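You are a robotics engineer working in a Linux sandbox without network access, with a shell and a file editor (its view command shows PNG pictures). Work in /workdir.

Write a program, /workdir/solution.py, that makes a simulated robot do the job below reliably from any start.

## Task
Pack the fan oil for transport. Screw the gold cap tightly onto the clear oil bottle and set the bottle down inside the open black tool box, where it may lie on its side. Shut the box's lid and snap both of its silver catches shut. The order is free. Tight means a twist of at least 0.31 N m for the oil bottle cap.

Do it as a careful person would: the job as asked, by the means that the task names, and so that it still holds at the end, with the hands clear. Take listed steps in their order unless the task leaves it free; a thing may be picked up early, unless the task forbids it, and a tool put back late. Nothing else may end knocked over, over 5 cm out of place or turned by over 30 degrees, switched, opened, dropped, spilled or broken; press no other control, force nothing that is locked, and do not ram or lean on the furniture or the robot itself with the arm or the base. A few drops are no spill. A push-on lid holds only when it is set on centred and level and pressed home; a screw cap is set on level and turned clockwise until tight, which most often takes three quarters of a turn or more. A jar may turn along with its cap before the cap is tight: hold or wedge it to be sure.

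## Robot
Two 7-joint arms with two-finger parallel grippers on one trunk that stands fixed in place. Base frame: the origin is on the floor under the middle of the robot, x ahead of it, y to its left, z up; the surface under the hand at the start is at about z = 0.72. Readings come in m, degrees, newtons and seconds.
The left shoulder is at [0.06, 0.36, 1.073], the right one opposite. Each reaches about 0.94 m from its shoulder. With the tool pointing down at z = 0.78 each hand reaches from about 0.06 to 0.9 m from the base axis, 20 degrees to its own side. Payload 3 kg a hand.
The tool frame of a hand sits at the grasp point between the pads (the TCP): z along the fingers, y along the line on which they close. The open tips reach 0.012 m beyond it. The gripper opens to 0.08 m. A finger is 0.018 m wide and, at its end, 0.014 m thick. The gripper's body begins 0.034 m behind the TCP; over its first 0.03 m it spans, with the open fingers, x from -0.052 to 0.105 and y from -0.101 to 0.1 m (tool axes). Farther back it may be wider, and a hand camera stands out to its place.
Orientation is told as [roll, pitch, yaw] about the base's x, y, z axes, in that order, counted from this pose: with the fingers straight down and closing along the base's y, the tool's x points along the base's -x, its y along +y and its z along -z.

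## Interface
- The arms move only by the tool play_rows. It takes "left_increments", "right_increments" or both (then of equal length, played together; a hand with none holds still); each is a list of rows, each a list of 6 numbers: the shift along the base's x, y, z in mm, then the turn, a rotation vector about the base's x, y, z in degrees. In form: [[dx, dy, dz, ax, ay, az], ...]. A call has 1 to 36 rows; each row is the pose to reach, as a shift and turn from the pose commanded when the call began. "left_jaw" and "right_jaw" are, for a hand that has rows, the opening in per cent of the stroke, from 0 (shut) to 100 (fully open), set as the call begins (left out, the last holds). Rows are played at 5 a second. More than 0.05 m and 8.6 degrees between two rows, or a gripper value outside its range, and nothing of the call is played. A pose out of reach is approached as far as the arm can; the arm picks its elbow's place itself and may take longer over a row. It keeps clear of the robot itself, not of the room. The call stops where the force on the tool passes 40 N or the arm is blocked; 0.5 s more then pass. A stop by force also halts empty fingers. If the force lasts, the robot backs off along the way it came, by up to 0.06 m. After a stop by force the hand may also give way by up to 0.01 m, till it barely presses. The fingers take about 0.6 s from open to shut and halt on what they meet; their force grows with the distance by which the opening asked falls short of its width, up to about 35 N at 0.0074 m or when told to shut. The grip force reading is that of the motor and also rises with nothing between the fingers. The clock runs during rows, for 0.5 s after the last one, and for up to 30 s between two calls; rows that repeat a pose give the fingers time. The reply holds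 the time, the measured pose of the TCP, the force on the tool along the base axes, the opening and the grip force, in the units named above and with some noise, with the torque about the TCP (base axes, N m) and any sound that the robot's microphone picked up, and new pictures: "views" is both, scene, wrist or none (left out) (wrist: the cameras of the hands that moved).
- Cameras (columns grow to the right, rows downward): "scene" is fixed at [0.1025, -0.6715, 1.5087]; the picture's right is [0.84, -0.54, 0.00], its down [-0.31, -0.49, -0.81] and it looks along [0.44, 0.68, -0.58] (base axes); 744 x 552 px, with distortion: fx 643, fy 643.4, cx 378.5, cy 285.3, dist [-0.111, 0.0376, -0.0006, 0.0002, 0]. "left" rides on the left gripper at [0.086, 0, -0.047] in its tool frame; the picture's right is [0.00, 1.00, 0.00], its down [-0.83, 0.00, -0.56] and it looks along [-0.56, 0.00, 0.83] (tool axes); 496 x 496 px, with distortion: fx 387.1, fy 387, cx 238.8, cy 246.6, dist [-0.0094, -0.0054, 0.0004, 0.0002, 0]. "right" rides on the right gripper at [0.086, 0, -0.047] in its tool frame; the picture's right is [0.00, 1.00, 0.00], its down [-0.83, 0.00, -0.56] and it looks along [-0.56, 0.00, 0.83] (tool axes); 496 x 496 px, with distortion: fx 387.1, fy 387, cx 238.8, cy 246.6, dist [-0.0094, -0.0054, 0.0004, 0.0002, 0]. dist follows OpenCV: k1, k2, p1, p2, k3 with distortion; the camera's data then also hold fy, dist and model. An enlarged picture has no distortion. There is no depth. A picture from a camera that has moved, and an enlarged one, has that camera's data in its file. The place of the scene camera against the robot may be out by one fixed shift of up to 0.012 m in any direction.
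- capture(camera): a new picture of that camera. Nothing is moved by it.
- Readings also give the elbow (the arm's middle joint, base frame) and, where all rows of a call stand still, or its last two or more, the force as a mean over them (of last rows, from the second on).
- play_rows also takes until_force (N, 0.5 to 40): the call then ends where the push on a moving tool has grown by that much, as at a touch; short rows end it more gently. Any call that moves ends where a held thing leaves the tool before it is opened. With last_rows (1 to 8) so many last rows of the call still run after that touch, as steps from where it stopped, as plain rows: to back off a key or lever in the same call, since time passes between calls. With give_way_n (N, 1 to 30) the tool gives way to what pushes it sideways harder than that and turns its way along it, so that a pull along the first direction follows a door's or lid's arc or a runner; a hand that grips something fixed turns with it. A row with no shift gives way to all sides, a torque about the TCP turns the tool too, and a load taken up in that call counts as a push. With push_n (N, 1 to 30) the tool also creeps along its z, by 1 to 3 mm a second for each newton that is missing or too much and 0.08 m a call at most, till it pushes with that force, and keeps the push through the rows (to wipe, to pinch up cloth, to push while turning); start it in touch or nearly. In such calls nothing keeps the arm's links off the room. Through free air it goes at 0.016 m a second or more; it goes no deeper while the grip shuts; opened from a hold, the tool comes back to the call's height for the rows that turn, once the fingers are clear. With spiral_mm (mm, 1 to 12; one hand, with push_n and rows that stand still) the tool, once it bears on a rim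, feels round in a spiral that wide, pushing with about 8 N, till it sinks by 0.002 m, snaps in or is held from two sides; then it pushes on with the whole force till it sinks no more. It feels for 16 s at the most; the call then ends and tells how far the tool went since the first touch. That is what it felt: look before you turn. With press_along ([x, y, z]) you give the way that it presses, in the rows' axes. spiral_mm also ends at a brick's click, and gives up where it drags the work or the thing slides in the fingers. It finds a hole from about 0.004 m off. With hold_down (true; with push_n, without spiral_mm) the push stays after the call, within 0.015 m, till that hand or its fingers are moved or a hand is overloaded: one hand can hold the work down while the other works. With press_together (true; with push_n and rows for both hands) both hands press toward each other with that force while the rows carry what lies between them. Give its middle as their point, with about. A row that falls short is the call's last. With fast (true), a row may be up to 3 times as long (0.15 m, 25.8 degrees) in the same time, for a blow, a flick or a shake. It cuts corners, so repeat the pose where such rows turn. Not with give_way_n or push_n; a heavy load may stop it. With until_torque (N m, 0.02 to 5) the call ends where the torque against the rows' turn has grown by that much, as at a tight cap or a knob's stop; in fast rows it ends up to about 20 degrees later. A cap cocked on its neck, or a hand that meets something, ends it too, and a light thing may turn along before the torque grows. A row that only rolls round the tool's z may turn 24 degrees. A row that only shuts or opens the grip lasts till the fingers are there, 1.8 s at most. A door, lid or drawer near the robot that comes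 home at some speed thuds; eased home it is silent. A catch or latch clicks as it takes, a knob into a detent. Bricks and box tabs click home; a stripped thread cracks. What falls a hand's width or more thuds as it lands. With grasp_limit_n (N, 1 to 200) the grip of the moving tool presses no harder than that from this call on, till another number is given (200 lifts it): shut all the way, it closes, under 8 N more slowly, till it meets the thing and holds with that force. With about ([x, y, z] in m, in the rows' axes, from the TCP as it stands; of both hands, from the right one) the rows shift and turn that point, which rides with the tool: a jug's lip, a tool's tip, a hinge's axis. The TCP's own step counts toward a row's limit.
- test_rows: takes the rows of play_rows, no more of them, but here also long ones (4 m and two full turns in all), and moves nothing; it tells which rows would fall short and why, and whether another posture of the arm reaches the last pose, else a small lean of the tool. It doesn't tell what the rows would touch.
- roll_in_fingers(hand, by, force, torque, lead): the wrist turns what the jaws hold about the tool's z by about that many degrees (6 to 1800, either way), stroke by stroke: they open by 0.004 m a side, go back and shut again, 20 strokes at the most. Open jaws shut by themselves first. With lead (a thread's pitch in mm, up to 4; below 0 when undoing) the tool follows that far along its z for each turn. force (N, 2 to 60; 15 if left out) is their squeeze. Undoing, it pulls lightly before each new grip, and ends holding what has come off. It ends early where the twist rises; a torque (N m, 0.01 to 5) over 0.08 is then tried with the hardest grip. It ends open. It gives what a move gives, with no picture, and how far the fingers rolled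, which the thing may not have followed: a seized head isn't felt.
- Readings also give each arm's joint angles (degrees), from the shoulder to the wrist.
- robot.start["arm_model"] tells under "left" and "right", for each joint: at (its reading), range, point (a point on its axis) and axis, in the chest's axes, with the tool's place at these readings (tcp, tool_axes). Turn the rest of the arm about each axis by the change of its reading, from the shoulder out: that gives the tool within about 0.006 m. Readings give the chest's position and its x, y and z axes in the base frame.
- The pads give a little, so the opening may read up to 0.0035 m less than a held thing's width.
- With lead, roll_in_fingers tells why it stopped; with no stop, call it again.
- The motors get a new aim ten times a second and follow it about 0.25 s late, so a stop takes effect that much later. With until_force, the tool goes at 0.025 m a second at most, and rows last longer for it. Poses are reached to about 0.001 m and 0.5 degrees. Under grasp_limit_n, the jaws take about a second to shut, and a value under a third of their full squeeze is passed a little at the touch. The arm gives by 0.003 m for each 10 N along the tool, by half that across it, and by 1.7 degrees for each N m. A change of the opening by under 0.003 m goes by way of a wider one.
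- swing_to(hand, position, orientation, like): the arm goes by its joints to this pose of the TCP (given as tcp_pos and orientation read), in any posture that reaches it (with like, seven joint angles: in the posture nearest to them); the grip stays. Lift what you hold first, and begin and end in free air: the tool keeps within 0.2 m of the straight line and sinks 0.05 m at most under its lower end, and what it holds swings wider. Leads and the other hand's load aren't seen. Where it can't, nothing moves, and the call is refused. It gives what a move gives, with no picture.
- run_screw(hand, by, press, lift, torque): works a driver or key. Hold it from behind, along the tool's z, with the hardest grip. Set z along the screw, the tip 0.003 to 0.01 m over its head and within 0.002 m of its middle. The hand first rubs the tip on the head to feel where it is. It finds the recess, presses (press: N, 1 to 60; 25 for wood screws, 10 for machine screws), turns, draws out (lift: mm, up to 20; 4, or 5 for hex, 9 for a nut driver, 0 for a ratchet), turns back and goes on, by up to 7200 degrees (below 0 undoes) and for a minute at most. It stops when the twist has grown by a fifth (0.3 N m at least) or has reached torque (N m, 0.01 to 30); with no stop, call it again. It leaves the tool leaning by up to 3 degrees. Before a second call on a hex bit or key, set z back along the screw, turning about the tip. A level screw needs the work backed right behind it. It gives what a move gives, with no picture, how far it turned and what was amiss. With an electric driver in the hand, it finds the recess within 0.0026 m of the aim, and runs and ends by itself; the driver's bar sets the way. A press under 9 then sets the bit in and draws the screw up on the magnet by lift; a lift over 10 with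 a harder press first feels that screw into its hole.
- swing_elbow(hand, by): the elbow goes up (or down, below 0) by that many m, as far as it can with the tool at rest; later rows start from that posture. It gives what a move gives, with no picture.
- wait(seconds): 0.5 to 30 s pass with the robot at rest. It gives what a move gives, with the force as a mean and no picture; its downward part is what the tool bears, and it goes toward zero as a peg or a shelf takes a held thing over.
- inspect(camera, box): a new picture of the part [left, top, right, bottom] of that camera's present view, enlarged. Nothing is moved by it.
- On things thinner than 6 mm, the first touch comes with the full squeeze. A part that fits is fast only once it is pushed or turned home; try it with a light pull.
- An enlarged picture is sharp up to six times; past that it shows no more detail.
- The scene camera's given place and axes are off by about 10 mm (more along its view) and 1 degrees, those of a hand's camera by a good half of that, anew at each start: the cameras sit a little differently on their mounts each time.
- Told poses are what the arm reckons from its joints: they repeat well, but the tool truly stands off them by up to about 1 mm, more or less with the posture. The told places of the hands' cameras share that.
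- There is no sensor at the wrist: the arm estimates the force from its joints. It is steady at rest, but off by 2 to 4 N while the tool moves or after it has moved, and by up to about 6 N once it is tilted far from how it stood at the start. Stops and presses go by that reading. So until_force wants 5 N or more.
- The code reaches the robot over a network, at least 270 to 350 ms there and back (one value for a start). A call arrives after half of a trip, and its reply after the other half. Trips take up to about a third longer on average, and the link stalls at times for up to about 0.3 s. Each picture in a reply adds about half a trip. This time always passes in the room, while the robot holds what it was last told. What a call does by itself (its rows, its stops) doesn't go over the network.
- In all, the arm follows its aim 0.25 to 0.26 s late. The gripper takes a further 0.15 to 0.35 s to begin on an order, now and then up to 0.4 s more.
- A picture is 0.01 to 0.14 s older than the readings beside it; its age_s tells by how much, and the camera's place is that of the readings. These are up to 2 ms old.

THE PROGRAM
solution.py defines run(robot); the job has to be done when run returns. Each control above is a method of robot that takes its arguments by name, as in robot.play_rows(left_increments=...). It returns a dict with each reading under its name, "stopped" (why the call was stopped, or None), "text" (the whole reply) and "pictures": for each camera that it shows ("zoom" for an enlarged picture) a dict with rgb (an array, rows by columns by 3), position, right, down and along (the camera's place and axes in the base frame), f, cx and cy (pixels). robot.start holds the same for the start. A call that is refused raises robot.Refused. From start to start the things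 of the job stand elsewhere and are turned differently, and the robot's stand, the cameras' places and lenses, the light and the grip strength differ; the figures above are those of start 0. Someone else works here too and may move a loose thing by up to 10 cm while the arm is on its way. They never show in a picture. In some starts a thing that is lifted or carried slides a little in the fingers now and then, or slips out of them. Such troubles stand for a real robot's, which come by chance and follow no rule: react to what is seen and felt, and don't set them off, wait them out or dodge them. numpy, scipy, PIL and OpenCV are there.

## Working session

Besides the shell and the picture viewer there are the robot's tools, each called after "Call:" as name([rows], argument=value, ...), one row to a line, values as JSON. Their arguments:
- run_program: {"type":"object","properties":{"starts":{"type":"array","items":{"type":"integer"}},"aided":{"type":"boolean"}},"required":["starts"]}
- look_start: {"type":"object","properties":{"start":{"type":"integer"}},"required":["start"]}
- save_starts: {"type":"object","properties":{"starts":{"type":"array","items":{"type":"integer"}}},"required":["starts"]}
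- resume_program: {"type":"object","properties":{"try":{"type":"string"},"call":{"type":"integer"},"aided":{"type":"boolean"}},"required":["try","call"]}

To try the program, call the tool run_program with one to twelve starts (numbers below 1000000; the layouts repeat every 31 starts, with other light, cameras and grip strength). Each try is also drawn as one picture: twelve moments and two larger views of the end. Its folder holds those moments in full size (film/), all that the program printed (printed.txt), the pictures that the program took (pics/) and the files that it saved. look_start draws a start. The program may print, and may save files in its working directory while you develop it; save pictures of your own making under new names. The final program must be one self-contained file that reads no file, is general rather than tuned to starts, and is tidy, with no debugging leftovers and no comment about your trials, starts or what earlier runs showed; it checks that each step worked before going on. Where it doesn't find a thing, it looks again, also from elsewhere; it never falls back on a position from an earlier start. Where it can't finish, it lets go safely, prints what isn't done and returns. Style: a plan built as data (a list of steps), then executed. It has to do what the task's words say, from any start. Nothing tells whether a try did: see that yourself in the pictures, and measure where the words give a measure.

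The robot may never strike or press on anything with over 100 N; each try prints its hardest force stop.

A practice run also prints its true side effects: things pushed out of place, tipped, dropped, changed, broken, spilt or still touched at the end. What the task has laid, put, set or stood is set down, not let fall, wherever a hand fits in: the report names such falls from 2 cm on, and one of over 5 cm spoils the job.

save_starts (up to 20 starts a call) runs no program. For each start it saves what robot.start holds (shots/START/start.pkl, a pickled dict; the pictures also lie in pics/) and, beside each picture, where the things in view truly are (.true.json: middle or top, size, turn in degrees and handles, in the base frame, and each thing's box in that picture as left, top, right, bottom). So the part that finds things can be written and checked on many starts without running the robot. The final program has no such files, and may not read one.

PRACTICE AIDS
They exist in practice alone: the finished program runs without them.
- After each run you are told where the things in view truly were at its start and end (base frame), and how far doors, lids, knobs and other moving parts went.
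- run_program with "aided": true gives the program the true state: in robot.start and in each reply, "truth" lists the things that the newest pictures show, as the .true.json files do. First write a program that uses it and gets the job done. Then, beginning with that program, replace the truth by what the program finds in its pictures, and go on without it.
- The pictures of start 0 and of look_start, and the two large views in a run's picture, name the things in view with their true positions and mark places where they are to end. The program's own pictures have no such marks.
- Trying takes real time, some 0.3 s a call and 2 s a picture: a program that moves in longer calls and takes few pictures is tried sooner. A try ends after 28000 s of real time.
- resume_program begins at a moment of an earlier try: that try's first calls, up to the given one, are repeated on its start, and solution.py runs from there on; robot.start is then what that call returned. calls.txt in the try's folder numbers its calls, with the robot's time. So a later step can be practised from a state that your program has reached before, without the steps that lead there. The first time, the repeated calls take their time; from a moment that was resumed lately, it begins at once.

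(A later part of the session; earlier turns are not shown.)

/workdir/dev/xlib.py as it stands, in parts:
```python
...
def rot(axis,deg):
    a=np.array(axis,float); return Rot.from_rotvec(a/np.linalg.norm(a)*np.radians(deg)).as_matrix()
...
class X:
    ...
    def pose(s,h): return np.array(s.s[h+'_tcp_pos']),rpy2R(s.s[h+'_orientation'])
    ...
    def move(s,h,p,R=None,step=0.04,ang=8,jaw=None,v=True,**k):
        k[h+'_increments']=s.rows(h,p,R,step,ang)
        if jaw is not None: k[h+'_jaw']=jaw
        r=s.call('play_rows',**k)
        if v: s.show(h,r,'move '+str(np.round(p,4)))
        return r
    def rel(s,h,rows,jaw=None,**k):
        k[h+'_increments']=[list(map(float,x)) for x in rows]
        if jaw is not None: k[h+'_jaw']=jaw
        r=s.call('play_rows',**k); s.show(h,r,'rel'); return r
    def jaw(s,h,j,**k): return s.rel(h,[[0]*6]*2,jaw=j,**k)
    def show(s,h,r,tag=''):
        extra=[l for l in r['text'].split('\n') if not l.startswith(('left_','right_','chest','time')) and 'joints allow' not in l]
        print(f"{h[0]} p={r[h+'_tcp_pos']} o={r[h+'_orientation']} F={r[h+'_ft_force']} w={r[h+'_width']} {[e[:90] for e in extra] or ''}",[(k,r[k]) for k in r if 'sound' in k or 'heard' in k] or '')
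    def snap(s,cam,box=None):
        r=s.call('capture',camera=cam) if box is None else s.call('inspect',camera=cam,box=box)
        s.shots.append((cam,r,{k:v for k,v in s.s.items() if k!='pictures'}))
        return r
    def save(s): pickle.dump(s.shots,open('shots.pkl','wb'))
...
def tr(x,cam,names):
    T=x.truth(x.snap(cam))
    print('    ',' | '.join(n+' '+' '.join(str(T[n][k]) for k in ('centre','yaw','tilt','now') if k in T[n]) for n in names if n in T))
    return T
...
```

```bash
cd /workdir; sed -n 140,452p src/b_vision.py
```

```text
class Look(NamedTuple):
    """How a convex part shows in a view."""
    image: str                  # the view's image in which the part is bright
    contrast: float             # the least fall of that image at an edge
    hidden_by: tuple = ()       # the other parts that may hide its outline


def outline_edges(view, hulls, index, look, reach):
    """Where the look's image falls most steeply across the outline of one convex hull.

    Gives the outline's points as weights on the hull's points, their outward normals, the edges
    found near them, and the number of points that were looked at.
    """
    corners = view.project(hulls[index])
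    order = cv2.convexHull(corners.astype(np.float32), returnPoints=False).ravel()
    sides = corners[np.roll(order, -1)] - corners[order]
    lengths = np.linalg.norm(sides, axis=1)
    ends = np.cumsum(lengths)
    along = np.linspace(0, ends[-1], int(np.clip(ends[-1] / 4, 24, 240)), endpoint=False)
    side = np.searchsorted(ends, along, side="right")
    rest = (ends[side] - along) / lengths[side]
    weights = np.zeros((len(along), len(corners)))
    weights[np.arange(len(along)), order[side]] = rest
    weights[np.arange(len(along)), np.roll(order, -1)[side]] = 1 - rest
    points = weights @ hulls[index]
    pixels, normals = view.project(points), unit(sides[side][:, ::-1] * [1, -1])
    offsets = np.arange(-reach - 1, reach + 1.1, 0.25)
    lines = pixels[:, None] + offsets[:, None] * normals[:, None]
    looked = view.sees(lines).all(1) & (view.camera.from_base(points)[:, 2] > 0.04)
    for other in look.hidden_by:
        looked &= view.sample(view.silhouette(hulls[other]).astype(np.float32), lines).max(1) == 0
    profile = view.sample(getattr(view, look.image), lines)
    fall = profile[:, :-8] - profile[:, 8:]
    steepest = np.argmax(fall * (1 - 0.3 * (offsets[4:-4] / reach) ** 2), axis=1)
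    found = looked & (fall[np.arange(len(fall)), steepest] > look.contrast)
    edges = pixels + offsets[4:-4][steepest, None] * normals
    return weights[found], normals[found], edges[found], int(looked.sum())


def fit_outline(views, shape, values, scales, looks, reaches):
    """Adjusts values until the hulls that shape(values) gives lie on edges in the views.

    There is one look for each hull. Also gives the share of the outline that lies on edges.
    """
    values, scales, share = np.array(values, float), np.array(scales, float), 0.0
    for reach in reaches:
        hulls, found, looked = shape(values), [], 0
        for view, (index, look) in itertools.product(views, enumerate(looks)):
            *edges, count = outline_edges(view, hulls, index, look, reach)
            found.append((view, index, *edges))
            looked += count
        if sum(len(item[2]) for item in found) < 12:
            return values, 0.0

        def misses(change):
            moved = shape(values + change * scales)
            return np.concatenate([((view.project(weights @ moved[index]) - edges) * normals).sum(1)
                                   for view, index, weights, normals, edges in found])

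        fit = least_squares(lambda change: np.r_[misses(change), 0.05 * change], np.zeros(len(values)),
                            loss="cauchy", f_scale=max(reach / 5, 0.6), max_nfev=25)
        share = float((np.abs(misses(fit.x)) < 1.5).sum() / looked)
        values = values + fit.x * scales
    return values, share


def mean_over(views, measure, least=2):
    """The mean of measure(view), which gives values and where they count, over the views."""
    total, count = 0.0, 0.0
    for view in views:
        value, counts = measure(view)
        total, count = total + value * counts, count + counts
    return total / np.maximum(count, min(least, len(views)))


def behind(blocks, eye, points):
    """Which points the blocks hide from the eye."""
    hidden = np.zeros(np.shape(points)[:-1], bool)
    for block in blocks:
        start = block.frame.from_base(eye)
        way = block.frame.from_base(points) - start + 1e-9
        cuts = np.stack([(np.array(block.low) - block.radius - start) / way,
                         (np.array(block.high) + block.radius - start) / way])
        enter, leave = cuts.min(0).max(-1), cuts.max(0).min(-1)
        hidden |= (enter < leave) & (enter > 0) & (enter < 1)
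    return hidden


def behind_box(eye, points, box):
    """Which points the box hides from the eye; those inside it show through its opening."""
    body, lid = box.body_block(), box.lid_blocks()[0]
    rise = eye - points
    at_rim = points + rise * (TABLE_Z + BOX_HEIGHT - 0.006 - points[..., 2:]) / rise[..., 2:]
    through_opening = (body.distance(points) < 0) & (body.distance(at_rim) < -0.005)
    return behind([lid], eye, points) | behind([body], eye, points) & ~through_opening


# ---------------------------------------------------------------- finding things

def fit_box(views, box, reaches=(14, 8, 8, 4, 3)):
    """The box as its dark outline shows it, starting from a guess, and how well that fits."""
    looks = [Look("dark", 0.15, (1,)), Look("dark", 0.15, (0,))] if box.lid else [Look("dark", 0.15)]
    values, share = fit_outline(views, lambda v: ToolBox(*v, box.lid).hulls(), [box.x, box.y, box.yaw],
                                [0.002, 0.002, 0.5], looks, reaches)
    return ToolBox(*map(float, values), box.lid), share


def box_cover(views, box):
    """How much black the box's upper part covers in the views, less what else it covers."""
    upper_half = box.body_block()._replace(low=(-BOX_HALF_LENGTH, -BOX_HALF_WIDTH, BOX_HEIGHT / 2))
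    hulls = [upper_half.corners(), box.lid_blocks()[0].corners()]
    return sum(float((view.black_gain * view.silhouette(*hulls, shrink=4)).sum()) for view in views)


def most_covering(views, box, steps):
    """Slides and turns a box's shape until it covers the most black. Gives the cover and the box."""
    best = box_cover(views, box), box
    for step in steps:
        last = None
        while last is not best:
            last = best
            for move in np.vstack([np.eye(3), -np.eye(3)]) * [step, step, 300 * step]:
                moved = best[1].moved(*move)
                best = max(best, (box_cover(views, moved), moved), key=itemgetter(0))
    return best


def find_box(views):
    """The open box, looked for from the blackest place on the table, and how well it fits."""
    points = grid(TABLE_AREA, 0.01) + above((0, 0), BOX_HEIGHT / 2)

    def black(view):
        pixels = view.project(points)
        return view.sample(view.black, pixels), view.sees(pixels)

    (x, y, _), _ = best_of(points, cv2.blur(mean_over(views, black, least=len(views)), (21, 21)))
    rough = sorted((most_covering(views, ToolBox(x, y, yaw), (0.04,)) for yaw in range(0, 360, 45)),
                   key=itemgetter(0))
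    _, box = max((most_covering(views, box, (0.02, 0.008)) for _, box in rough[-3:]), key=itemgetter(0))
    return fit_box(views, box)


def refind_box(views, box):
    """The box where it was or somewhere near, and how well it fits.

    A sheen on the lid can shift the black along the box, so several places in that line are tried.
    """
    near, _ = fit_box(views, most_covering(views, box, (0.04, 0.02, 0.008))[1])
    guesses = [box, *(near.moved(shift, 0, 0) for shift in np.arange(-0.15, 0.16, 0.025))]
    return max((fit_box(views, guess) for guess in guesses), key=itemgetter(1))


def find_bottle(views, box, area=TABLE_AREA):
    """The place where all the views show an upright column paler than both its sides."""
    places = grid(area, 0.005)

    def column(view):
        pale = cv2.GaussianBlur(-view.warm, (0, 0), 1.0)
        sideways = unit(np.cross(places - view.camera.p, UP))
        values, counts = 0.0, 0.0
        for height in (0.03, 0.05, 0.065, 0.08, 0.095):
            middle = places + above((0, 0), height)
            pixels = [view.project(middle + sideways * d) for d in (-0.027, -0.013, 0.013, 0.027)]
            left, in_left, in_right, right = (view.sample(pale, p) for p in pixels)
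            counts_here = view.sees(pixels[0]) & view.sees(pixels[3]) & ~behind_box(view.camera.p, middle, box)
            step = np.minimum(in_left, in_right) - np.maximum(left, right)
            values, counts = values + ramp(step, 0, 0.1) * counts_here, counts + counts_here
        return values / np.maximum(counts, 1), counts / 5

    gaps = [block.distance(places + above((0, 0), RING_HEIGHT)) for block in (box.body_block(), *box.catch_blocks())]
    return best_of(places, mean_over(views, column, least=3) * (np.min(gaps, axis=0) > 0.012))


def find_gold(views, box, points):
    """Of these points, the one where the views best show a gold spot of the cap's size."""
    def spot(view):
        ring = revolved(((1, 0),), 8) @ view.camera.R.T
        inside = np.mean([view.sample(view.gold, view.project(points + 0.007 * d)) for d in ring], axis=0)
        outside = np.mean([view.sample(view.gold, view.project(points + 0.026 * d)) for d in ring], axis=0)
        return inside - 2 * outside, view.sees(view.project(points)) & ~behind_box(view.camera.p, points, box)

    return best_of(points, mean_over(views, spot, least=3))


def find_cap(views, box):
    """The cap's middle at any height up to the bottle's top, looked for along the rays to gold spots."""
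    heights, points = TABLE_Z + np.arange(0.008, 0.15, 0.002), [np.zeros((1, 3))]
    for view in views:
        _, _, sizes, middles = cv2.connectedComponentsWithStats((view.gold > 0.5).astype(np.uint8))
        for middle in middles[1:][sizes[1:, cv2.CC_STAT_AREA] > 25]:
            ray = view.camera.R @ view.rays(middle)[0]
            points.append(view.camera.p + np.outer(heights - view.camera.p[2], ray / ray[2]))
    points = np.vstack(points)
    low, high = np.transpose(TABLE_AREA)
    points[:, :2] = np.clip(points[:, :2], low, high)
    return find_gold(views, box, points)


def find_table_edge(views, box):
    """A frame on the table's near edge, with x onto the table, and how clearly the views turn warmer across it."""
    def best_line(yaw):
        points = grid(((0.2, box.x), (-0.3, 0.6)), 0.004)[:, ::4] @ turn(UP, yaw).T + above((0, 0), 0)

        def warming(view):
            pixels = view.project(points)
            seen = view.sees(pixels) & ~behind_box(view.camera.p, points, box)
            warmth = view.sample(view.tones[1] + view.tones[2], pixels)
            return np.clip((warmth[2:] - warmth[:-2]) / 0.1, -1, 1), seen[2:] & seen[:-2]

        line, clearness = best_of(points[1:-1], mean_over(views, warming).mean(1))
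        return Pose(line[0], turn(UP, yaw)), clearness

    return max(map(best_line, np.arange(-15, 15.1, 1.5)), key=itemgetter(1))


def free_room(views, box, points, step):
    """For a grid on a surface, how far each point is from anything that looks unlike that surface."""
    def alike(view):
        pixels = view.project(points)
        seen = view.sees(pixels) & ~behind_box(view.camera.p, points, box)
        if seen.sum() < 100:
            return 0.0, np.zeros_like(seen)
        tones = np.stack([view.sample(cv2.blur(tone, (3, 3)), pixels) for tone in view.tones], -1)
        off = np.abs(tones - np.median(tones[seen], axis=0)) / [0.8, 0.25, 0.15]
        return ramp(off.max(-1), 1.4, 0.6), seen

    plain = mean_over(views, alike) > 0.6
    return ndimage.distance_transform_edt(np.pad(plain, 1))[1:-1, 1:-1] * step


CAP_POINTS = revolved(((CAP_RADIUS, -CAP_HEIGHT / 2), (CAP_RADIUS, CAP_HEIGHT / 2 - 0.001),
                       (CAP_RADIUS - 0.001, CAP_HEIGHT / 2)))
BODY_POINTS = revolved(BOTTLE_PROFILE)
RING_POINTS = revolved(((RING_RADIUS, RING_HEIGHT - 0.001), (RING_RADIUS, RING_HEIGHT + 0.001)))
CAP_LOOK, RING_LOOK, BODY_LOOK = Look("warm", 0.08), Look("warm", 0.04), Look("blue", 0.05)


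def spot_cap(view, box, middle):
    """The middle of an upright cap near this point and at its height, or None."""
    middle, gold = find_gold([view], box, grid(around(middle, 0.1), 0.004) + middle * UP)
    place, share = fit_outline([view], lambda v: [CAP_POINTS + [*v, middle[2]]], middle[:2],
                               [0.001] * 2, [CAP_LOOK], (16, 8, 4, 3))
    note("spot cap", place, gold, share)
    return np.array([*place, middle[2]]) if gold > 0.45 and share > 0.3 else None


def spot_ring(view, box, middle):
    """The middle of the open bottle's ring at this point or near it, or None.

    The height is fitted too, so that an error in the camera's own height doesn't spoil the fit.
    """
    guesses = middle, find_bottle([view], box, around(middle, 0.06))[0]
    place, share = max((fit_outline([view], lambda foot: [BODY_POINTS + foot, RING_POINTS + foot], above(guess, 0),
                                    [0.001] * 3, [BODY_LOOK, RING_LOOK], (30, 16, 8, 4, 3))
                        for guess in guesses), key=itemgetter(1))
    note("spot ring", place, share)
    return above(place, RING_HEIGHT) if share > 0.55 else None


def on_table(values, height, tilt):
    """The pose at x and y whose z is tilted toward a yaw; these are the three values."""
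    return Pose(above(values, height), turn(UP, values[2]) @ turn([0, 1, 0], tilt))


def fit_on_table(view, box, middle, height, attitudes, hulls, looks):
    """The pose of a cap near this point at which the hulls in its frame fit the view, or None.

    It is fitted from each of the (tilt, yaw) attitudes; in doubt, an upright one is preferred.
    """
    middle, gold = find_gold([view], box, grid(around(middle, 0.1), 0.004) + above((0, 0), height))

    def fit(tilt, yaw):
        values, share = fit_outline([view], lambda v: [on_table(v, height, tilt).to_base(hull) for hull in hulls],
                                    [*middle[:2], yaw], [0.001, 0.001, 2], looks, (16, 8, 4, 3))
        note("  fit", tilt, yaw, values, share) if share > 0.5 else None
        return on_table(values, height, tilt), share

    pose, share = max(itertools.starmap(fit, attitudes), key=lambda found: found[1] + 0.15 * found[0].R[2, 2])
    note("on table", pose.p, pose.R[:, 2], gold, share)
    return pose if gold > 0.3 and share > 0.4 else None


def spot_lying_bottle(view, box, middle):
    """The foot and axis of the bottle that lies with its cap near this point, or None."""
    cap = fit_on_table(view, box, middle, BOTTLE_RADIUS, [(90, yaw) for yaw in range(0, 360, 12)],
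                       [CAP_POINTS, BODY_POINTS - CAP_ON_BOTTLE * UP], [CAP_LOOK, BODY_LOOK])
    return cap and cap.shifted(-CAP_ON_BOTTLE * cap.R[:, 2])


def spot_loose_cap(view, box, middle, lying=False):
    """The loose cap near this point, with z toward its closed end, or None. Its open end is darker than its rim."""
    attitudes = [(90, yaw) for yaw in range(0, 180, 30)] + ([] if lying else [(0, 0)])
    cap = fit_on_table(view, box, middle, CAP_HEIGHT / 2, attitudes, [CAP_POINTS], [CAP_LOOK])
    if not cap:
        return None
    end = along(cap.p, cap.R[:, 2] * cap.from_base(view.camera.p)[2])
    inside, rim = (view.sample(view.tones[0], view.project(end.to_base(revolved(((radius, CAP_HEIGHT / 2),)))))
                   for radius in (0.008, CAP_RADIUS - 0.001))
    note("hollow", np.median(rim - inside), np.percentile(rim - inside, [25, 75]), np.median(inside))
    return along(cap.p, -end.R[:, 2]) if np.median(rim - inside) > 0.2 else end


def spot_sag(view, bottle):
    """How far below this pose in the tool's frame the bottle shows, or None if it isn't there."""
    points = (view.tool @ bottle).to_base(BODY_POINTS)
    shift, share = fit_outline([view], lambda v: [points + v], np.zeros(3), [0.001] * 3, [BODY_LOOK],
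                               (30, 16, 8, 4, 3))
    note("shows bottle", share, shift)
    return -shift[2] if share > 0.5 and np.linalg.norm(shift) < 0.035 else None
```

```bash
cd /workdir; cat > dev/x20.py <<'E'
def run(robot):
    x=X(robot); h='right'
    x.show(h,x.s); tr(x,h,B)
    x.jaw(h,60); tr(x,h,B)
    x.rel(h,[[0,0,5,0,0,0]]); tr(x,h,B)
    x.rel(h,[[0,0,5,0,0,0]]); tr(x,h,B)
    x.rel(h,[[0,0,-5,0,0,0],[0,0,-10,0,0,0]]); tr(x,h,B)
    x.jaw(h,100); tr(x,h,B)
    for i in range(4):
        x.rel(h,[[0,0,-2,0,0,0]]); tr(x,h,B)
    x.rel(h,[[0,0,10,0,0,0],[0,0,20,0,0,0]]); tr(x,h,B)
E
cat dev/xlib.py dev/x20.py > solution.py
```

```text
(no output)
```

Call:
resume_program(try="040_start724768", call=164, aided=true)

```text
start 724768: the program ran to its end; ended at 311 s after 21 calls; force stops 0; side effects: oil bottle/cap is still touched; picture: runs/041_start724768/film.png
truly, at the start (base frame, m): oil bottle middle [0.571, 0.314, 0.786], turned -171.0 degrees; tool box top [0.504, -0.184, 0.724], turned 106.0 degrees; tool box lid middle [0.336, -0.233, 0.938], turned to 105.0 degrees (shut 0.0, open 105.0); right tool box catch middle [0.596, -0.041, 0.828], turned to 60.1 degrees (shut 0.0, open 100.0); left tool box catch middle [0.658, -0.256, 0.828], turned to 60.1 degrees (shut 0.0, open 100.0)
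truly, at the end (base frame, m): oil bottle middle [0.59, -0.218, 0.803], turned -104.0 degrees; tool box top [0.504, -0.184, 0.724], turned 106.0 degrees; tool box lid middle [0.336, -0.233, 0.938], turned to 105.0 degrees (shut 0.0, open 105.0); right tool box catch middle [0.596, -0.041, 0.828], turned to 60.4 degrees (shut 0.0, open 100.0); left tool box catch middle [0.658, -0.256, 0.828], turned to 60.4 degrees (shut 0.0, open 100.0); oil bottle cap middle [0.592, -0.22, 0.861], turned -158.0 degrees; tool box middle [0.505, -0.184, 0.781], turned 106.0 degrees; masking tape middle [0.535, -0.29, 0.736], turned -74.0 degrees; pliers middle [0.518, -0.098, 0.732], turned -74.0 degrees; spanner middle [0.477, -0.109, 0.728], turned -74.0 degrees; tape measure middle [0.428, -0.123, 0.757], turned -74.0 degrees; steel parts dish middle [0.73, 0.17, 0.733], turned -90.0 degrees
truly, parts that move: tool box lid turns from 0 (shut) to 105 (open) degrees: 105 at the start, 105 to 105 on the way, 105 at the end; right tool box catch turns from 0 (shut) to 100 (open) degrees: 60.1 at the start, 60.1 to 60.4 on the way, 60.4 at the end; left tool box catch turns from 0 (shut) to 100 (open) degrees: 60.1 at the start, 60.1 to 60.4 on the way, 60.4 at the end; rim ring clip turns from 0 (shut) to 80 (open) degrees: 80 at the start, 80 to 80 on the way, 80 at the end
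r p=[0.5728, -0.1997, 0.852] o=[0.1, -0.1, 45.0] F=[-0.5, -0.4, -0.5] w=0.0237  
     oil bottle [0.572, -0.2, 0.791] -103.0 1 | oil bottle cap [0.572, -0.2, 0.849] -158.0 1
r p=[0.572, -0.2005, 0.8518] o=[-0.4, -0.2, 45.0] F=[0.0, -0.6, -1.1] w=0.0477  
     oil bottle [0.578, -0.207, 0.791] -104.0 3 | oil bottle cap [0.58, -0.209, 0.849] -158.0 3
r p=[0.5719, -0.2004, 0.8569] o=[-0.4, -0.1, 45.0] F=[0.5, -0.3, -2.6] w=0.0477  
     oil bottle [0.578, -0.207, 0.796] -104.0 3 | oil bottle cap [0.58, -0.209, 0.854] -158.0 3
r p=[0.572, -0.2004, 0.862] o=[-0.4, -0.2, 45.0] F=[0.2, -0.3, -3.0] w=0.0477  
     oil bottle [0.578, -0.207, 0.801] -104.0 3 | oil bottle cap [0.58, -0.209, 0.859] -158.0 3
r p=[0.5723, -0.1994, 0.8522] o=[-0.4, -0.2, 45.0] F=[0.1, -0.1, -1.3] w=0.0477  
     oil bottle [0.578, -0.206, 0.791] -104.0 3 | oil bottle cap [0.58, -0.208, 0.849] -158.0 3
r p=[0.5722, -0.1995, 0.852] o=[-0.4, -0.2, 45.0] F=[0.2, 0.2, -1.9] w=0.0797  
     oil bottle [0.59, -0.217, 0.791] -104.0 3 | oil bottle cap [0.591, -0.219, 0.849] -158.0 3
r p=[0.5721, -0.2001, 0.8515] o=[-0.5, -0.2, 45.0] F=[0.2, 0.2, 2.4] w=0.0797  
     oil bottle [0.59, -0.218, 0.791] -104.0 3 | oil bottle cap [0.591, -0.22, 0.849] -158.0 3
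r p=[0.5731, -0.1999, 0.8512] o=[-0.6, -0.2, 45.0] F=[0.2, -1.3, 6.7] w=0.0797  
     oil bottle [0.59, -0.218, 0.791] -104.0 3 | oil bottle cap [0.592, -0.22, 0.849] -158.0 3
r p=[0.5732, -0.2001, 0.8509] o=[-0.9, -0.4, 45.0] F=[0.0, -0.1, 10.4] w=0.0797  
     oil bottle [0.59, -0.218, 0.791] -104.0 3 | oil bottle cap [0.592, -0.22, 0.849] -158.0 3
r p=[0.5744, -0.1998, 0.8508] o=[-1.1, -0.4, 45.0] F=[-1.2, -0.2, 12.1] w=0.0797  
     oil bottle [0.591, -0.217, 0.791] -104.0 3 | oil bottle cap [0.593, -0.219, 0.849] -158.0 3
r p=[0.5724, -0.1993, 0.8641] o=[-0.1, -0.2, 45.0] F=[-1.2, -1.1, -2.6] w=0.0797  
     oil bottle [0.59, -0.218, 0.803] -104.0 3 | oil bottle cap [0.592, -0.22, 0.861] -158.0 3
```

```bash
cd /workdir; cat > dev/x20.py <<'E'
def run(robot):
    x=X(robot); h='right'
    x.jaw(h,60); tr(x,h,B)
    x.snap(h,[0,330,330,496])
    for i in range(3):
        x.jaw(h,0); tr(x,h,B)
        x.jaw(h,60); tr(x,h,B)
    x.jaw(h,0,grasp_limit_n=5); tr(x,h,B)
    x.jaw(h,60,grasp_limit_n=200); tr(x,h,B)
    x.rel(h,[[0,0,-3,0,0,0]]); tr(x,h,B)
    x.rel(h,[[0,0,0,0,0,10],[0,0,0,0,0,20]]); tr(x,h,B)
    x.rel(h,[[0,0,0,0,0,-10],[0,0,0,0,0,-20]]); tr(x,h,B)
E
cat dev/xlib.py dev/x20.py > solution.py
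```

```text
(no output)
```

Call:
resume_program(try="040_start724768", call=164, aided=true)

```text
start 724768: the program ran to its end; ended at 319 s after 25 calls; force stops 0; side effects: oil bottle/cap is still touched; picture: runs/042_start724768/film.png
truly, at the start (base frame, m): oil bottle middle [0.571, 0.314, 0.786], turned -171.0 degrees; tool box top [0.504, -0.184, 0.724], turned 106.0 degrees; tool box lid middle [0.336, -0.233, 0.938], turned to 105.0 degrees (shut 0.0, open 105.0); right tool box catch middle [0.596, -0.041, 0.828], turned to 60.1 degrees (shut 0.0, open 100.0); left tool box catch middle [0.658, -0.256, 0.828], turned to 60.1 degrees (shut 0.0, open 100.0)
truly, at the end (base frame, m): oil bottle middle [0.579, -0.205, 0.791], turned -104.0 degrees; tool box top [0.504, -0.184, 0.724], turned 106.0 degrees; tool box lid middle [0.336, -0.233, 0.938], turned to 105.0 degrees (shut 0.0, open 105.0); right tool box catch middle [0.596, -0.041, 0.828], turned to 60.5 degrees (shut 0.0, open 100.0); left tool box catch middle [0.658, -0.256, 0.828], turned to 60.5 degrees (shut 0.0, open 100.0); oil bottle cap middle [0.581, -0.208, 0.849], turned -158.0 degrees; tool box middle [0.505, -0.184, 0.781], turned 106.0 degrees; masking tape middle [0.535, -0.29, 0.736], turned -74.0 degrees; pliers middle [0.518, -0.098, 0.732], turned -74.0 degrees; spanner middle [0.477, -0.109, 0.728], turned -74.0 degrees; steel parts dish middle [0.73, 0.17, 0.733], turned -90.0 degrees
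truly, parts that move: tool box lid turns from 0 (shut) to 105 (open) degrees: 105 at the start, 105 to 105 on the way, 105 at the end; right tool box catch turns from 0 (shut) to 100 (open) degrees: 60.1 at the start, 60.1 to 60.5 on the way, 60.5 at the end; left tool box catch turns from 0 (shut) to 100 (open) degrees: 60.1 at the start, 60.1 to 60.5 on the way, 60.5 at the end
r p=[0.5719, -0.2004, 0.852] o=[-0.4, -0.2, 45.0] F=[-0.2, -0.6, -1.3] w=0.0477  
     oil bottle [0.578, -0.207, 0.791] -104.0 3 | oil bottle cap [0.58, -0.209, 0.849] -158.0 3
r p=[0.5719, -0.2004, 0.8525] o=[-0.4, -0.2, 45.0] F=[0.2, -0.5, -1.3] w=0.0237  
     oil bottle [0.571, -0.2, 0.791] -104.0 1 | oil bottle cap [0.572, -0.201, 0.849] -158.0 1
r p=[0.5719, -0.2004, 0.8523] o=[-0.4, -0.2, 45.0] F=[-0.1, -0.7, -1.7] w=0.0477  
     oil bottle [0.578, -0.206, 0.792] -104.0 3 | oil bottle cap [0.58, -0.209, 0.849] -158.0 3
r p=[0.5719, -0.2003, 0.8521] o=[-0.4, -0.2, 45.0] F=[-0.1, -0.2, -1.5] w=0.0237  
     oil bottle [0.571, -0.199, 0.791] -104.0 1 | oil bottle cap [0.572, -0.201, 0.849] -158.0 1
r p=[0.5719, -0.2003, 0.8519] o=[-0.4, -0.2, 45.0] F=[0.3, -0.6, -1.7] w=0.0477  
     oil bottle [0.578, -0.206, 0.791] -104.0 3 | oil bottle cap [0.58, -0.209, 0.849] -158.0 3
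r p=[0.5719, -0.2003, 0.8524] o=[-0.3, -0.2, 45.0] F=[0.2, -0.3, -0.3] w=0.0237  
     oil bottle [0.571, -0.199, 0.791] -104.0 1 | oil bottle cap [0.572, -0.2, 0.849] -158.0 1
r p=[0.5719, -0.2003, 0.8522] o=[-0.3, -0.2, 45.0] F=[0.4, -0.5, -0.7] w=0.0477  
     oil bottle [0.578, -0.206, 0.791] -104.0 3 | oil bottle cap [0.58, -0.209, 0.849] -158.0 3
r p=[0.5719, -0.2001, 0.852] o=[-0.3, -0.2, 45.0] F=[-0.1, -1.2, -0.9] w=0.0243  
     oil bottle [0.57, -0.198, 0.791] -104.0 3 | oil bottle cap [0.572, -0.2, 0.849] -158.0 3
r p=[0.5719, -0.2001, 0.8519] o=[-0.3, -0.2, 45.0] F=[0.4, -1.6, -1.2] w=0.0483  
     oil bottle [0.578, -0.206, 0.791] -104.0 4 | oil bottle cap [0.58, -0.209, 0.849] -158.0 4
r p=[0.5725, -0.2002, 0.8515] o=[-0.4, -0.2, 45.0] F=[0.5, -1.5, 2.7] w=0.0486  
     oil bottle [0.578, -0.206, 0.791] -104.0 4 | oil bottle cap [0.581, -0.209, 0.849] -158.0 4
r p=[0.5727, -0.2, 0.8515] o=[-0.3, -0.1, 65.4] F=[0.2, -2.2, 4.2] w=0.0486  
     oil bottle [0.579, -0.205, 0.791] -84.0 4 | oil bottle cap [0.583, -0.205, 0.849] -138.0 4
r p=[0.573, -0.1999, 0.8514] o=[-0.4, -0.5, 45.2] F=[0.2, -2.3, 3.6] w=0.0486  
     oil bottle [0.579, -0.205, 0.791] -104.0 4 | oil bottle cap [0.581, -0.208, 0.849] -158.0 4
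```

```bash
cd /workdir; ls runs/042_start724768/pics | head -30; python3 - <<'E'
from PIL import Image
import glob
d='/workdir/runs/040_start724768/pics/'
n=sorted(glob.glob(d+'2[2-9]*_right.png'))[:12]
im=Image.new('RGB',(248*6,248*2))
for i,k in enumerate(n):
    im.paste(Image.open(k).resize((248,248)),(248*(i%6),248*(i//6)))
im.save('/tmp/m724b.png'); print([k[-13:] for k in n])
E
cp runs/042_start724768/pics/*zoom*.png /tmp/zoom724.png
```

```text
202_right.json
202_right.png
203_zoom.json
203_zoom.png
205_right.json
205_right.png
207_right.json
207_right.png
209_right.json
209_right.png
211_right.json
211_right.png
213_right.json
213_right.png
215_right.json
215_right.png
218_right.json
218_right.png
220_right.json
220_right.png
222_right.json
222_right.png
224_right.json
224_right.png
226_right.json
226_right.png
['224_right.png', '227_right.png', '230_right.png', '233_right.png', '235_right.png', '251_right.png', '253_right.png', '257_right.png', '260_right.png', '279_right.png', '281_right.png', '285_right.png']
```

View /tmp/m724b.png

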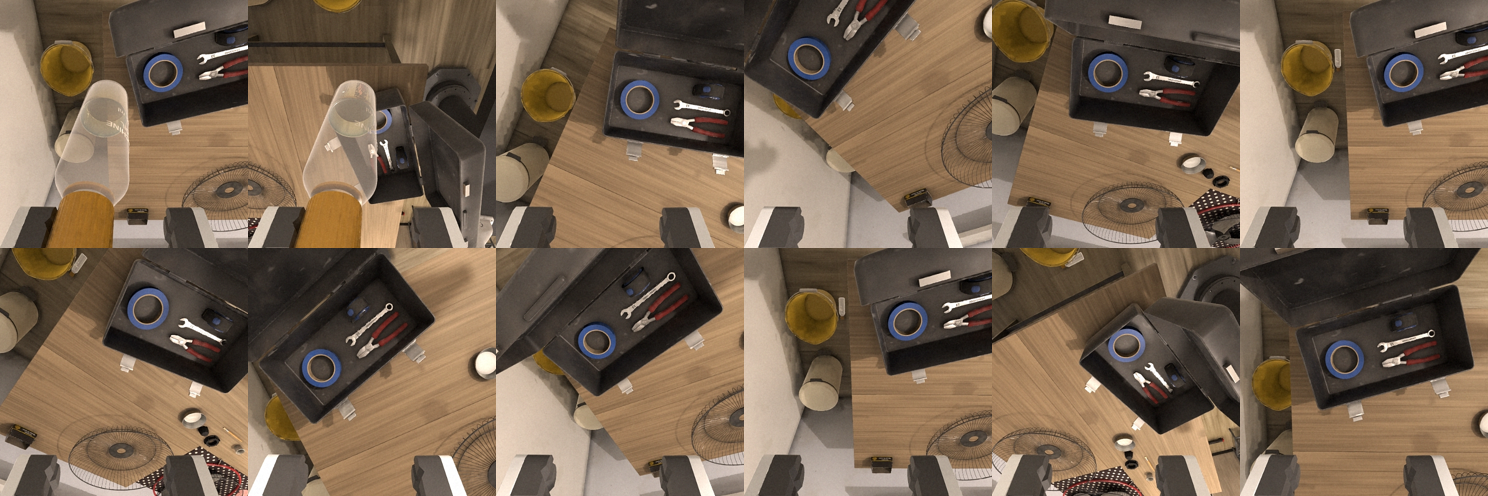

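View /tmp/zoom724.png

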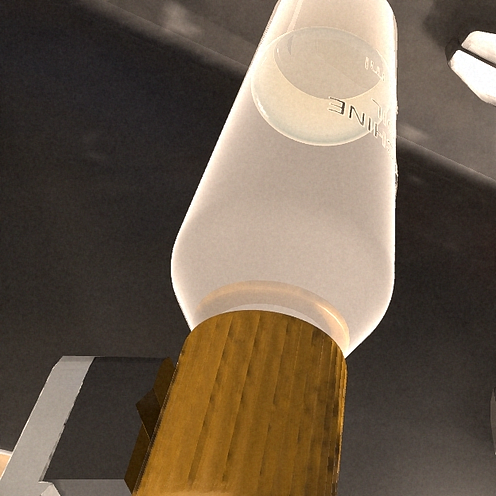

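```bash
cd /workdir; cat > dev/x20.py <<'E'
def run(robot):
    x=X(robot); h='right'
    x.jaw(h,60); tr(x,h,B)
    p,R=x.pose(h)
    x.rel(h,[[0,0,-3,0,0,0]]); tr(x,h,B)
    for a in (5,10,15,20):
        x.move(h,p-0.002*z,rot(R[:,1],a)@R,ang=3); tr(x,h,B)
    x.move(h,p,R,ang=3); tr(x,h,B)
    x.move(h,p+0.01*z,R); tr(x,h,B)
E
cat dev/xlib.py dev/x20.py > solution.py
```

```text
(no output)
```

Call:
resume_program(try="040_start724768", call=164, aided=true)

```text
start 724768: the program ran to its end; ended at 308 s after 16 calls; force stops 0; side effects: none; picture: runs/043_start724768/film.png
truly, at the start (base frame, m): oil bottle middle [0.571, 0.314, 0.786], turned -171.0 degrees; tool box top [0.504, -0.184, 0.724], turned 106.0 degrees; tool box lid middle [0.336, -0.233, 0.938], turned to 105.0 degrees (shut 0.0, open 105.0); right tool box catch middle [0.596, -0.041, 0.828], turned to 60.1 degrees (shut 0.0, open 100.0); left tool box catch middle [0.658, -0.256, 0.828], turned to 60.1 degrees (shut 0.0, open 100.0)
truly, at the end (base frame, m): oil bottle middle [0.576, -0.204, 0.79], turned -104.0 degrees; tool box top [0.504, -0.184, 0.724], turned 106.0 degrees; tool box lid middle [0.336, -0.233, 0.938], turned to 105.0 degrees (shut 0.0, open 105.0); right tool box catch middle [0.596, -0.041, 0.828], turned to 60.3 degrees (shut 0.0, open 100.0); left tool box catch middle [0.658, -0.256, 0.828], turned to 60.3 degrees (shut 0.0, open 100.0); oil bottle cap middle [0.576, -0.204, 0.848], turned -158.0 degrees; tool box middle [0.505, -0.184, 0.781], turned 106.0 degrees; masking tape middle [0.535, -0.29, 0.736], turned -74.0 degrees; pliers middle [0.518, -0.098, 0.732], turned -74.0 degrees; spanner middle [0.477, -0.109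, 0.728], turned -74.0 degrees; tape measure middle [0.428, -0.123, 0.757], turned -74.0 degrees; steel parts dish middle [0.73, 0.17, 0.733], turned -90.0 degrees
truly, parts that move: tool box lid turns from 0 (shut) to 105 (open) degrees: 105 at the start, 105 to 105 on the way, 105 at the end; right tool box catch turns from 0 (shut) to 100 (open) degrees: 60.1 at the start, 60.1 to 60.3 on the way, 60.3 at the end; left tool box catch turns from 0 (shut) to 100 (open) degrees: 60.1 at the start, 60.1 to 60.3 on the way, 60.3 at the end
r p=[0.5719, -0.2004, 0.852] o=[-0.4, -0.2, 45.0] F=[-0.2, -0.6, -1.3] w=0.0477  
     oil bottle [0.578, -0.207, 0.791] -104.0 3 | oil bottle cap [0.58, -0.209, 0.849] -158.0 3
r p=[0.5726, -0.2002, 0.8516] o=[-0.6, -0.2, 45.0] F=[0.6, -1.3, 2.9] w=0.0477  
     oil bottle [0.578, -0.206, 0.791] -104.0 3 | oil bottle cap [0.58, -0.208, 0.849] -158.0 3
r p=[0.5726, -0.1992, 0.8516] o=[-0.6, 4.5, 45.1] F=[1.7, 0.4, 4.9] w=0.0477  
     oil bottle [0.578, -0.206, 0.791] -104.0 3 | oil bottle cap [0.581, -0.207, 0.849] -158.0 3
r p=[0.5705, -0.2017, 0.847] o=[0.2, 10.2, 44.8] F=[0.8, -0.2, -0.9] w=0.0477  
     oil bottle [0.576, -0.204, 0.79] -104.0 0 | oil bottle cap [0.576, -0.204, 0.848] -158.0 0
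r p=[0.5727, -0.1999, 0.849] o=[-0.6, 14.8, 44.6] F=[0.1, 0.3, -2.0] w=0.0477  
     oil bottle [0.576, -0.204, 0.79] -104.0 0 | oil bottle cap [0.576, -0.204, 0.848] -158.0 0
r p=[0.5713, -0.2005, 0.8509] o=[-0.2, 19.8, 45.3] F=[1.1, -0.6, -1.6] w=0.0477  
     oil bottle [0.576, -0.204, 0.79] -104.0 0 | oil bottle cap [0.576, -0.204, 0.848] -158.0 0
r p=[0.5723, -0.2006, 0.8512] o=[-0.3, 0.0, 44.9] F=[-0.1, -0.3, -0.9] w=0.0477  
     oil bottle [0.576, -0.204, 0.79] -104.0 0 | oil bottle cap [0.576, -0.204, 0.848] -158.0 0
r p=[0.5713, -0.2001, 0.8617] o=[-0.2, -0.5, 44.9] F=[-0.4, -1.5, -1.5] w=0.0477  
     oil bottle [0.576, -0.204, 0.79] -104.0 0 | oil bottle cap [0.576, -0.204, 0.848] -158.0 0
```

```bash
cd /workdir; cat > dev/x20.py <<'E'
def run(robot):
    x=X(robot); h='right'
    def both(): print('   FL',x.s['left_ft_force'],'FR',x.s['right_ft_force'],'TR',x.s['right_ft_torque'],x.s['left_width'])
    both(); tr(x,h,B)
    for j in (35,40,45,60):
        x.jaw(h,j); both(); tr(x,h,B)
    x.jaw(h,0); both(); tr(x,h,B)
E
cat dev/xlib.py dev/x20.py > solution.py
```

```text
(no output)
```

Call:
resume_program(try="040_start724768", call=155, aided=true)

```text
start 724768: the program ran to its end; ended at 277 s after 11 calls; force stops 0; side effects: oil bottle is still touched; oil bottle/cap is still touched; picture: runs/044_start724768/film.png
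truly, at the start (base frame, m): oil bottle middle [0.571, 0.314, 0.786], turned -171.0 degrees; tool box top [0.504, -0.184, 0.724], turned 106.0 degrees; tool box lid middle [0.336, -0.233, 0.938], turned to 105.0 degrees (shut 0.0, open 105.0); right tool box catch middle [0.596, -0.041, 0.828], turned to 60.1 degrees (shut 0.0, open 100.0); left tool box catch middle [0.658, -0.256, 0.828], turned to 60.1 degrees (shut 0.0, open 100.0)
truly, at the end (base frame, m): oil bottle middle [0.565, 0.223, 0.891], turned -16.0 degrees; tool box top [0.504, -0.184, 0.724], turned 106.0 degrees; tool box lid middle [0.336, -0.233, 0.938], turned to 105.0 degrees (shut 0.0, open 105.0); right tool box catch middle [0.596, -0.041, 0.828], turned to 60.1 degrees (shut 0.0, open 100.0); left tool box catch middle [0.658, -0.256, 0.828], turned to 60.1 degrees (shut 0.0, open 100.0); oil bottle cap middle [0.565, 0.223, 0.949], turned -70.0 degrees; steel parts dish middle [0.73, 0.17, 0.733], turned -90.0 degrees; spinner nut middle [0.75, 0.27, 0.733], turned -90.0 degrees; grease brush middle [0.684, 0.4, 0.724], turned -90.0 degrees; guard nut middle [0.77, 0.36, 0.728], turned -90.0 degrees; small oil cup middle [0.72, 0.5, 0.734], turned -90.0 degrees; pliers middle [0.518, -0.098, 0.732], turned -74.0 degrees; spanner middle [0.477, -0.109, 0.728], turned -74.0 degrees; tape measure middle [0.428, -0.123, 0.757], turned -74.0 degrees; tool box middle [0.505, -0.184, 0.781], turned 106.0 degrees; rim ring clip middle [0.844, 0.534, 0.727], turned to 80.0 degrees (shut 0.0, open 80.0)
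truly, parts that move: tool box lid turns from 0 (shut) to 105 (open) degrees: 105 at the start, 105 to 105 on the way, 105 at the end; right tool box catch turns from 0 (shut) to 100 (open) degrees: 60.1 at the start, 60.1 to 60.1 on the way, 60.1 at the end; left tool box catch turns from 0 (shut) to 100 (open) degrees: 60.1 at the start, 60.1 to 60.1 on the way, 60.1 at the end; rim ring clip turns from 0 (shut) to 80 (open) degrees: 80 at the start, 80 to 80 on the way, 80 at the end
   FL [2.7, -0.3, 2.7] FR [1.5, 0.5, -0.8] TR [0.5, -0.08, 0.48] 0.0378
     oil bottle [0.565, 0.222, 0.891] -17.0 0 | oil bottle cap [0.566, 0.223, 0.949] -72.0 0
r p=[0.5644, 0.2227, 0.9526] o=[-0.1, -0.1, 129.8] F=[-1.7, 0.9, -1.1] w=0.0275  
   FL [6.3, -0.5, 3.1] FR [-1.7, 0.9, -1.1] TR [0.28, -0.18, 0.06] 0.0378
     oil bottle [0.566, 0.223, 0.891] -16.0 0 | oil bottle cap [0.566, 0.223, 0.949] -70.0 0
r p=[0.5646, 0.2225, 0.9524] o=[0.4, 0.0, 129.8] F=[0.8, -0.3, -0.9] w=0.0317  
   FL [5.4, 1.9, 1.8] FR [0.8, -0.3, -0.9] TR [0.07, -0.16, -0.03] 0.0378
     oil bottle [0.566, 0.224, 0.891] -16.0 0 | oil bottle cap [0.566, 0.224, 0.949] -70.0 0
r p=[0.5649, 0.2224, 0.9523] o=[0.4, 0.0, 129.8] F=[-0.1, 0.2, -1.0] w=0.0355  
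   FL [5.5, 1.8, 1.8] FR [-0.1, 0.2, -1.0] TR [0.03, -0.17, -0.21] 0.0378
     oil bottle [0.566, 0.224, 0.891] -16.0 0 | oil bottle cap [0.566, 0.224, 0.949] -70.0 0
r p=[0.5648, 0.2224, 0.9523] o=[0.4, 0.0, 129.8] F=[-0.1, 0.4, -1.3] w=0.0477  
   FL [5.7, 1.6, 1.5] FR [-0.1, 0.4, -1.3] TR [-0.02, -0.13, -0.27] 0.0378
     oil bottle [0.566, 0.224, 0.891] -16.0 0 | oil bottle cap [0.566, 0.224, 0.949] -70.0 0
r p=[0.5652, 0.2226, 0.9527] o=[0.3, 0.0, 129.8] F=[4.0, 0.3, -0.2] w=0.0237  
   FL [2.8, 0.0, 2.7] FR [4.0, 0.3, -0.2] TR [0.21, 0.07, -0.12] 0.0378
     oil bottle [0.565, 0.223, 0.891] -16.0 0 | oil bottle cap [0.565, 0.223, 0.949] -70.0 0
```

Call:
resume_program(try="040_start724768", call=148, aided=true)

```text
start 724768: the program ran to its end; ended at 267 s after 11 calls; force stops 0; side effects: oil bottle is still touched; oil bottle/cap is still touched; picture: runs/045_start724768/film.png
truly, at the start (base frame, m): oil bottle middle [0.571, 0.314, 0.786], turned -171.0 degrees; tool box top [0.504, -0.184, 0.724], turned 106.0 degrees; tool box lid middle [0.336, -0.233, 0.938], turned to 105.0 degrees (shut 0.0, open 105.0); right tool box catch middle [0.596, -0.041, 0.828], turned to 60.1 degrees (shut 0.0, open 100.0); left tool box catch middle [0.658, -0.256, 0.828], turned to 60.1 degrees (shut 0.0, open 100.0)
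truly, at the end (base frame, m): oil bottle middle [0.565, 0.222, 0.891], turned -14.0 degrees; tool box top [0.504, -0.184, 0.724], turned 106.0 degrees; tool box lid middle [0.336, -0.233, 0.938], turned to 105.0 degrees (shut 0.0, open 105.0); right tool box catch middle [0.596, -0.041, 0.828], turned to 60.1 degrees (shut 0.0, open 100.0); left tool box catch middle [0.658, -0.256, 0.828], turned to 60.1 degrees (shut 0.0, open 100.0); oil bottle cap middle [0.564, 0.223, 0.95], turned -41.0 degrees; steel parts dish middle [0.73, 0.17, 0.733], turned -90.0 degrees; spinner nut middle [0.75, 0.27, 0.733], turned -90.0 degrees; grease brush middle [0.684, 0.4, 0.724], turned -90.0 degrees; guard nut middle [0.77, 0.36, 0.728], turned -90.0 degrees; pliers middle [0.518, -0.098, 0.732], turned -74.0 degrees; small oil cup middle [0.72, 0.5, 0.734], turned -90.0 degrees; spanner middle [0.477, -0.109, 0.728], turned -74.0 degrees; tape measure middle [0.428, -0.123, 0.757], turned -74.0 degrees; tool box middle [0.505, -0.184, 0.781], turned 106.0 degrees; rim ring clip middle [0.844, 0.534, 0.727], turned to 80.0 degrees (shut 0.0, open 80.0)
truly, parts that move: tool box lid turns from 0 (shut) to 105 (open) degrees: 105 at the start, 105 to 105 on the way, 105 at the end; right tool box catch turns from 0 (shut) to 100 (open) degrees: 60.1 at the start, 60.1 to 60.1 on the way, 60.1 at the end; left tool box catch turns from 0 (shut) to 100 (open) degrees: 60.1 at the start, 60.1 to 60.1 on the way, 60.1 at the end; rim ring clip turns from 0 (shut) to 80 (open) degrees: 80 at the start, 80 to 80 on the way, 80 at the end
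   FL [3.1, 0.2, 2.4] FR [1.7, 1.0, -1.2] TR [0.2, -0.18, -0.03] 0.0378
     oil bottle [0.565, 0.223, 0.892] -13.0 1 | oil bottle cap [0.565, 0.223, 0.95] -41.0 1
r p=[0.5649, 0.223, 0.953] o=[-0.2, 0.0, 165.1] F=[0.8, -1.3, 0.3] w=0.0275  
   FL [3.0, 2.5, 2.1] FR [0.8, -1.3, 0.3] TR [0.11, -0.19, -0.09] 0.0378
     oil bottle [0.565, 0.224, 0.891] -13.0 1 | oil bottle cap [0.565, 0.225, 0.95] -41.0 1
r p=[0.5644, 0.2225, 0.9528] o=[-0.2, 0.1, 165.1] F=[0.2, -3.4, -0.5] w=0.032  
   FL [3.2, 4.1, 2.6] FR [0.2, -3.4, -0.5] TR [0.14, -0.14, -0.05] 0.0378
     oil bottle [0.566, 0.225, 0.892] -13.0 2 | oil bottle cap [0.566, 0.227, 0.95] -41.0 2
r p=[0.5643, 0.2223, 0.9526] o=[0.1, 0.1, 165.1] F=[-1.0, -4.1, -0.7] w=0.0358  
   FL [4.2, 5.2, 2.0] FR [-1.0, -4.1, -0.7] TR [0.17, -0.12, -0.13] 0.0378
     oil bottle [0.566, 0.225, 0.891] -13.0 2 | oil bottle cap [0.566, 0.228, 0.95] -41.0 2
r p=[0.5639, 0.2205, 0.9523] o=[0.1, 0.1, 165.1] F=[-2.9, -7.9, 0.2] w=0.047  
   FL [8.0, 8.4, 2.8] FR [-2.9, -7.9, 0.2] TR [0.22, -0.14, -0.03] 0.0378
     oil bottle [0.567, 0.227, 0.891] -13.0 4 | oil bottle cap [0.567, 0.231, 0.95] -41.0 4
r p=[0.5643, 0.2231, 0.9527] o=[-0.1, 0.2, 165.2] F=[1.6, -0.3, 0.2] w=0.0237  
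   FL [1.2, -0.3, 2.8] FR [1.6, -0.3, 0.2] TR [0.33, -0.07, -0.18] 0.0378
     oil bottle [0.565, 0.222, 0.891] -14.0 1 | oil bottle cap [0.564, 0.223, 0.95] -41.0 1
```

Call:
resume_program(try="040_start724768", call=138, aided=true)

```text
start 724768: the program ran to its end; ended at 243 s after 11 calls; force stops 0; side effects: oil bottle/cap is still touched; picture: runs/046_start724768/film.png
truly, at the start (base frame, m): oil bottle middle [0.571, 0.314, 0.786], turned -171.0 degrees; tool box top [0.504, -0.184, 0.724], turned 106.0 degrees; tool box lid middle [0.336, -0.233, 0.938], turned to 105.0 degrees (shut 0.0, open 105.0); right tool box catch middle [0.596, -0.041, 0.828], turned to 60.1 degrees (shut 0.0, open 100.0); left tool box catch middle [0.658, -0.256, 0.828], turned to 60.1 degrees (shut 0.0, open 100.0)
truly, at the end (base frame, m): oil bottle middle [0.565, 0.223, 0.787], turned 153.0 degrees; tool box top [0.504, -0.184, 0.724], turned 106.0 degrees; tool box lid middle [0.336, -0.233, 0.938], turned to 105.0 degrees (shut 0.0, open 105.0); right tool box catch middle [0.596, -0.041, 0.828], turned to 60.1 degrees (shut 0.0, open 100.0); left tool box catch middle [0.658, -0.256, 0.828], turned to 60.1 degrees (shut 0.0, open 100.0); oil bottle cap middle [0.565, 0.223, 0.845], turned 125.0 degrees; steel parts dish middle [0.73, 0.17, 0.733], turned -90.0 degrees; spinner nut middle [0.75, 0.27, 0.733], turned -90.0 degrees; grease brush middle [0.684, 0.4, 0.724], turned -90.0 degrees; guard nut middle [0.77, 0.36, 0.728], turned -90.0 degrees; small oil cup middle [0.72, 0.5, 0.734], turned -90.0 degrees; pliers middle [0.518, -0.098, 0.732], turned -74.0 degrees; spanner middle [0.477, -0.109, 0.728], turned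 -74.0 degrees; tape measure middle [0.428, -0.123, 0.757], turned -74.0 degrees; tool box middle [0.505, -0.184, 0.781], turned 106.0 degrees; rim ring clip middle [0.844, 0.534, 0.727], turned to 80.0 degrees (shut 0.0, open 80.0)
truly, parts that move: tool box lid turns from 0 (shut) to 105 (open) degrees: 105 at the start, 105 to 105 on the way, 105 at the end; right tool box catch turns from 0 (shut) to 100 (open) degrees: 60.1 at the start, 60.1 to 60.1 on the way, 60.1 at the end; left tool box catch turns from 0 (shut) to 100 (open) degrees: 60.1 at the start, 60.1 to 60.1 on the way, 60.1 at the end; rim ring clip turns from 0 (shut) to 80 (open) degrees: 80 at the start, 80 to 80 on the way, 80 at the end
   FL [-0.7, -0.9, 0.4] FR [-0.5, -1.1, 0.2] TR [0.23, -0.15, 0.0] 0.048
     oil bottle [0.565, 0.223, 0.787] 153.0 0 | oil bottle cap [0.565, 0.223, 0.845] 125.0 0
r p=[0.5651, 0.2233, 0.845] o=[-0.1, -0.3, -29.8] F=[-0.2, -1.2, -0.2] w=0.0278  
   FL [-0.4, -0.8, 0.6] FR [-0.2, -1.2, -0.2] TR [0.23, -0.13, 0.07] 0.048
     oil bottle [0.565, 0.223, 0.786] 153.0 0 | oil bottle cap [0.565, 0.223, 0.845] 125.0 0
r p=[0.5651, 0.2233, 0.845] o=[-0.1, -0.3, -29.8] F=[-0.4, -1.2, -0.4] w=0.0317  
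   FL [-0.6, -0.7, 0.7] FR [-0.4, -1.2, -0.4] TR [0.23, -0.18, 0.04] 0.048
     oil bottle [0.565, 0.223, 0.786] 153.0 0 | oil bottle cap [0.565, 0.223, 0.845] 125.0 0
r p=[0.5651, 0.2233, 0.845] o=[-0.1, -0.3, -29.8] F=[-0.6, -1.7, -0.6] w=0.0358  
   FL [-0.5, -0.6, 0.7] FR [-0.6, -1.7, -0.6] TR [0.41, -0.19, -0.01] 0.048
     oil bottle [0.565, 0.223, 0.786] 153.0 0 | oil bottle cap [0.565, 0.223, 0.845] 125.0 0
r p=[0.5651, 0.2233, 0.845] o=[-0.1, -0.3, -29.8] F=[-0.8, -1.8, -0.4] w=0.0477  
   FL [-0.3, -0.1, 0.7] FR [-0.8, -1.8, -0.4] TR [0.34, -0.19, -0.06] 0.048
     oil bottle [0.565, 0.223, 0.786] 153.0 0 | oil bottle cap [0.565, 0.223, 0.845] 125.0 0
r p=[0.5651, 0.2233, 0.845] o=[-0.2, -0.3, -29.8] F=[-0.3, -1.1, -0.3] w=0.0237  
   FL [-0.6, -0.1, 0.9] FR [-0.3, -1.1, -0.3] TR [0.27, -0.09, -0.1] 0.048
     oil bottle [0.565, 0.223, 0.787] 153.0 0 | oil bottle cap [0.565, 0.223, 0.845] 125.0 0
```

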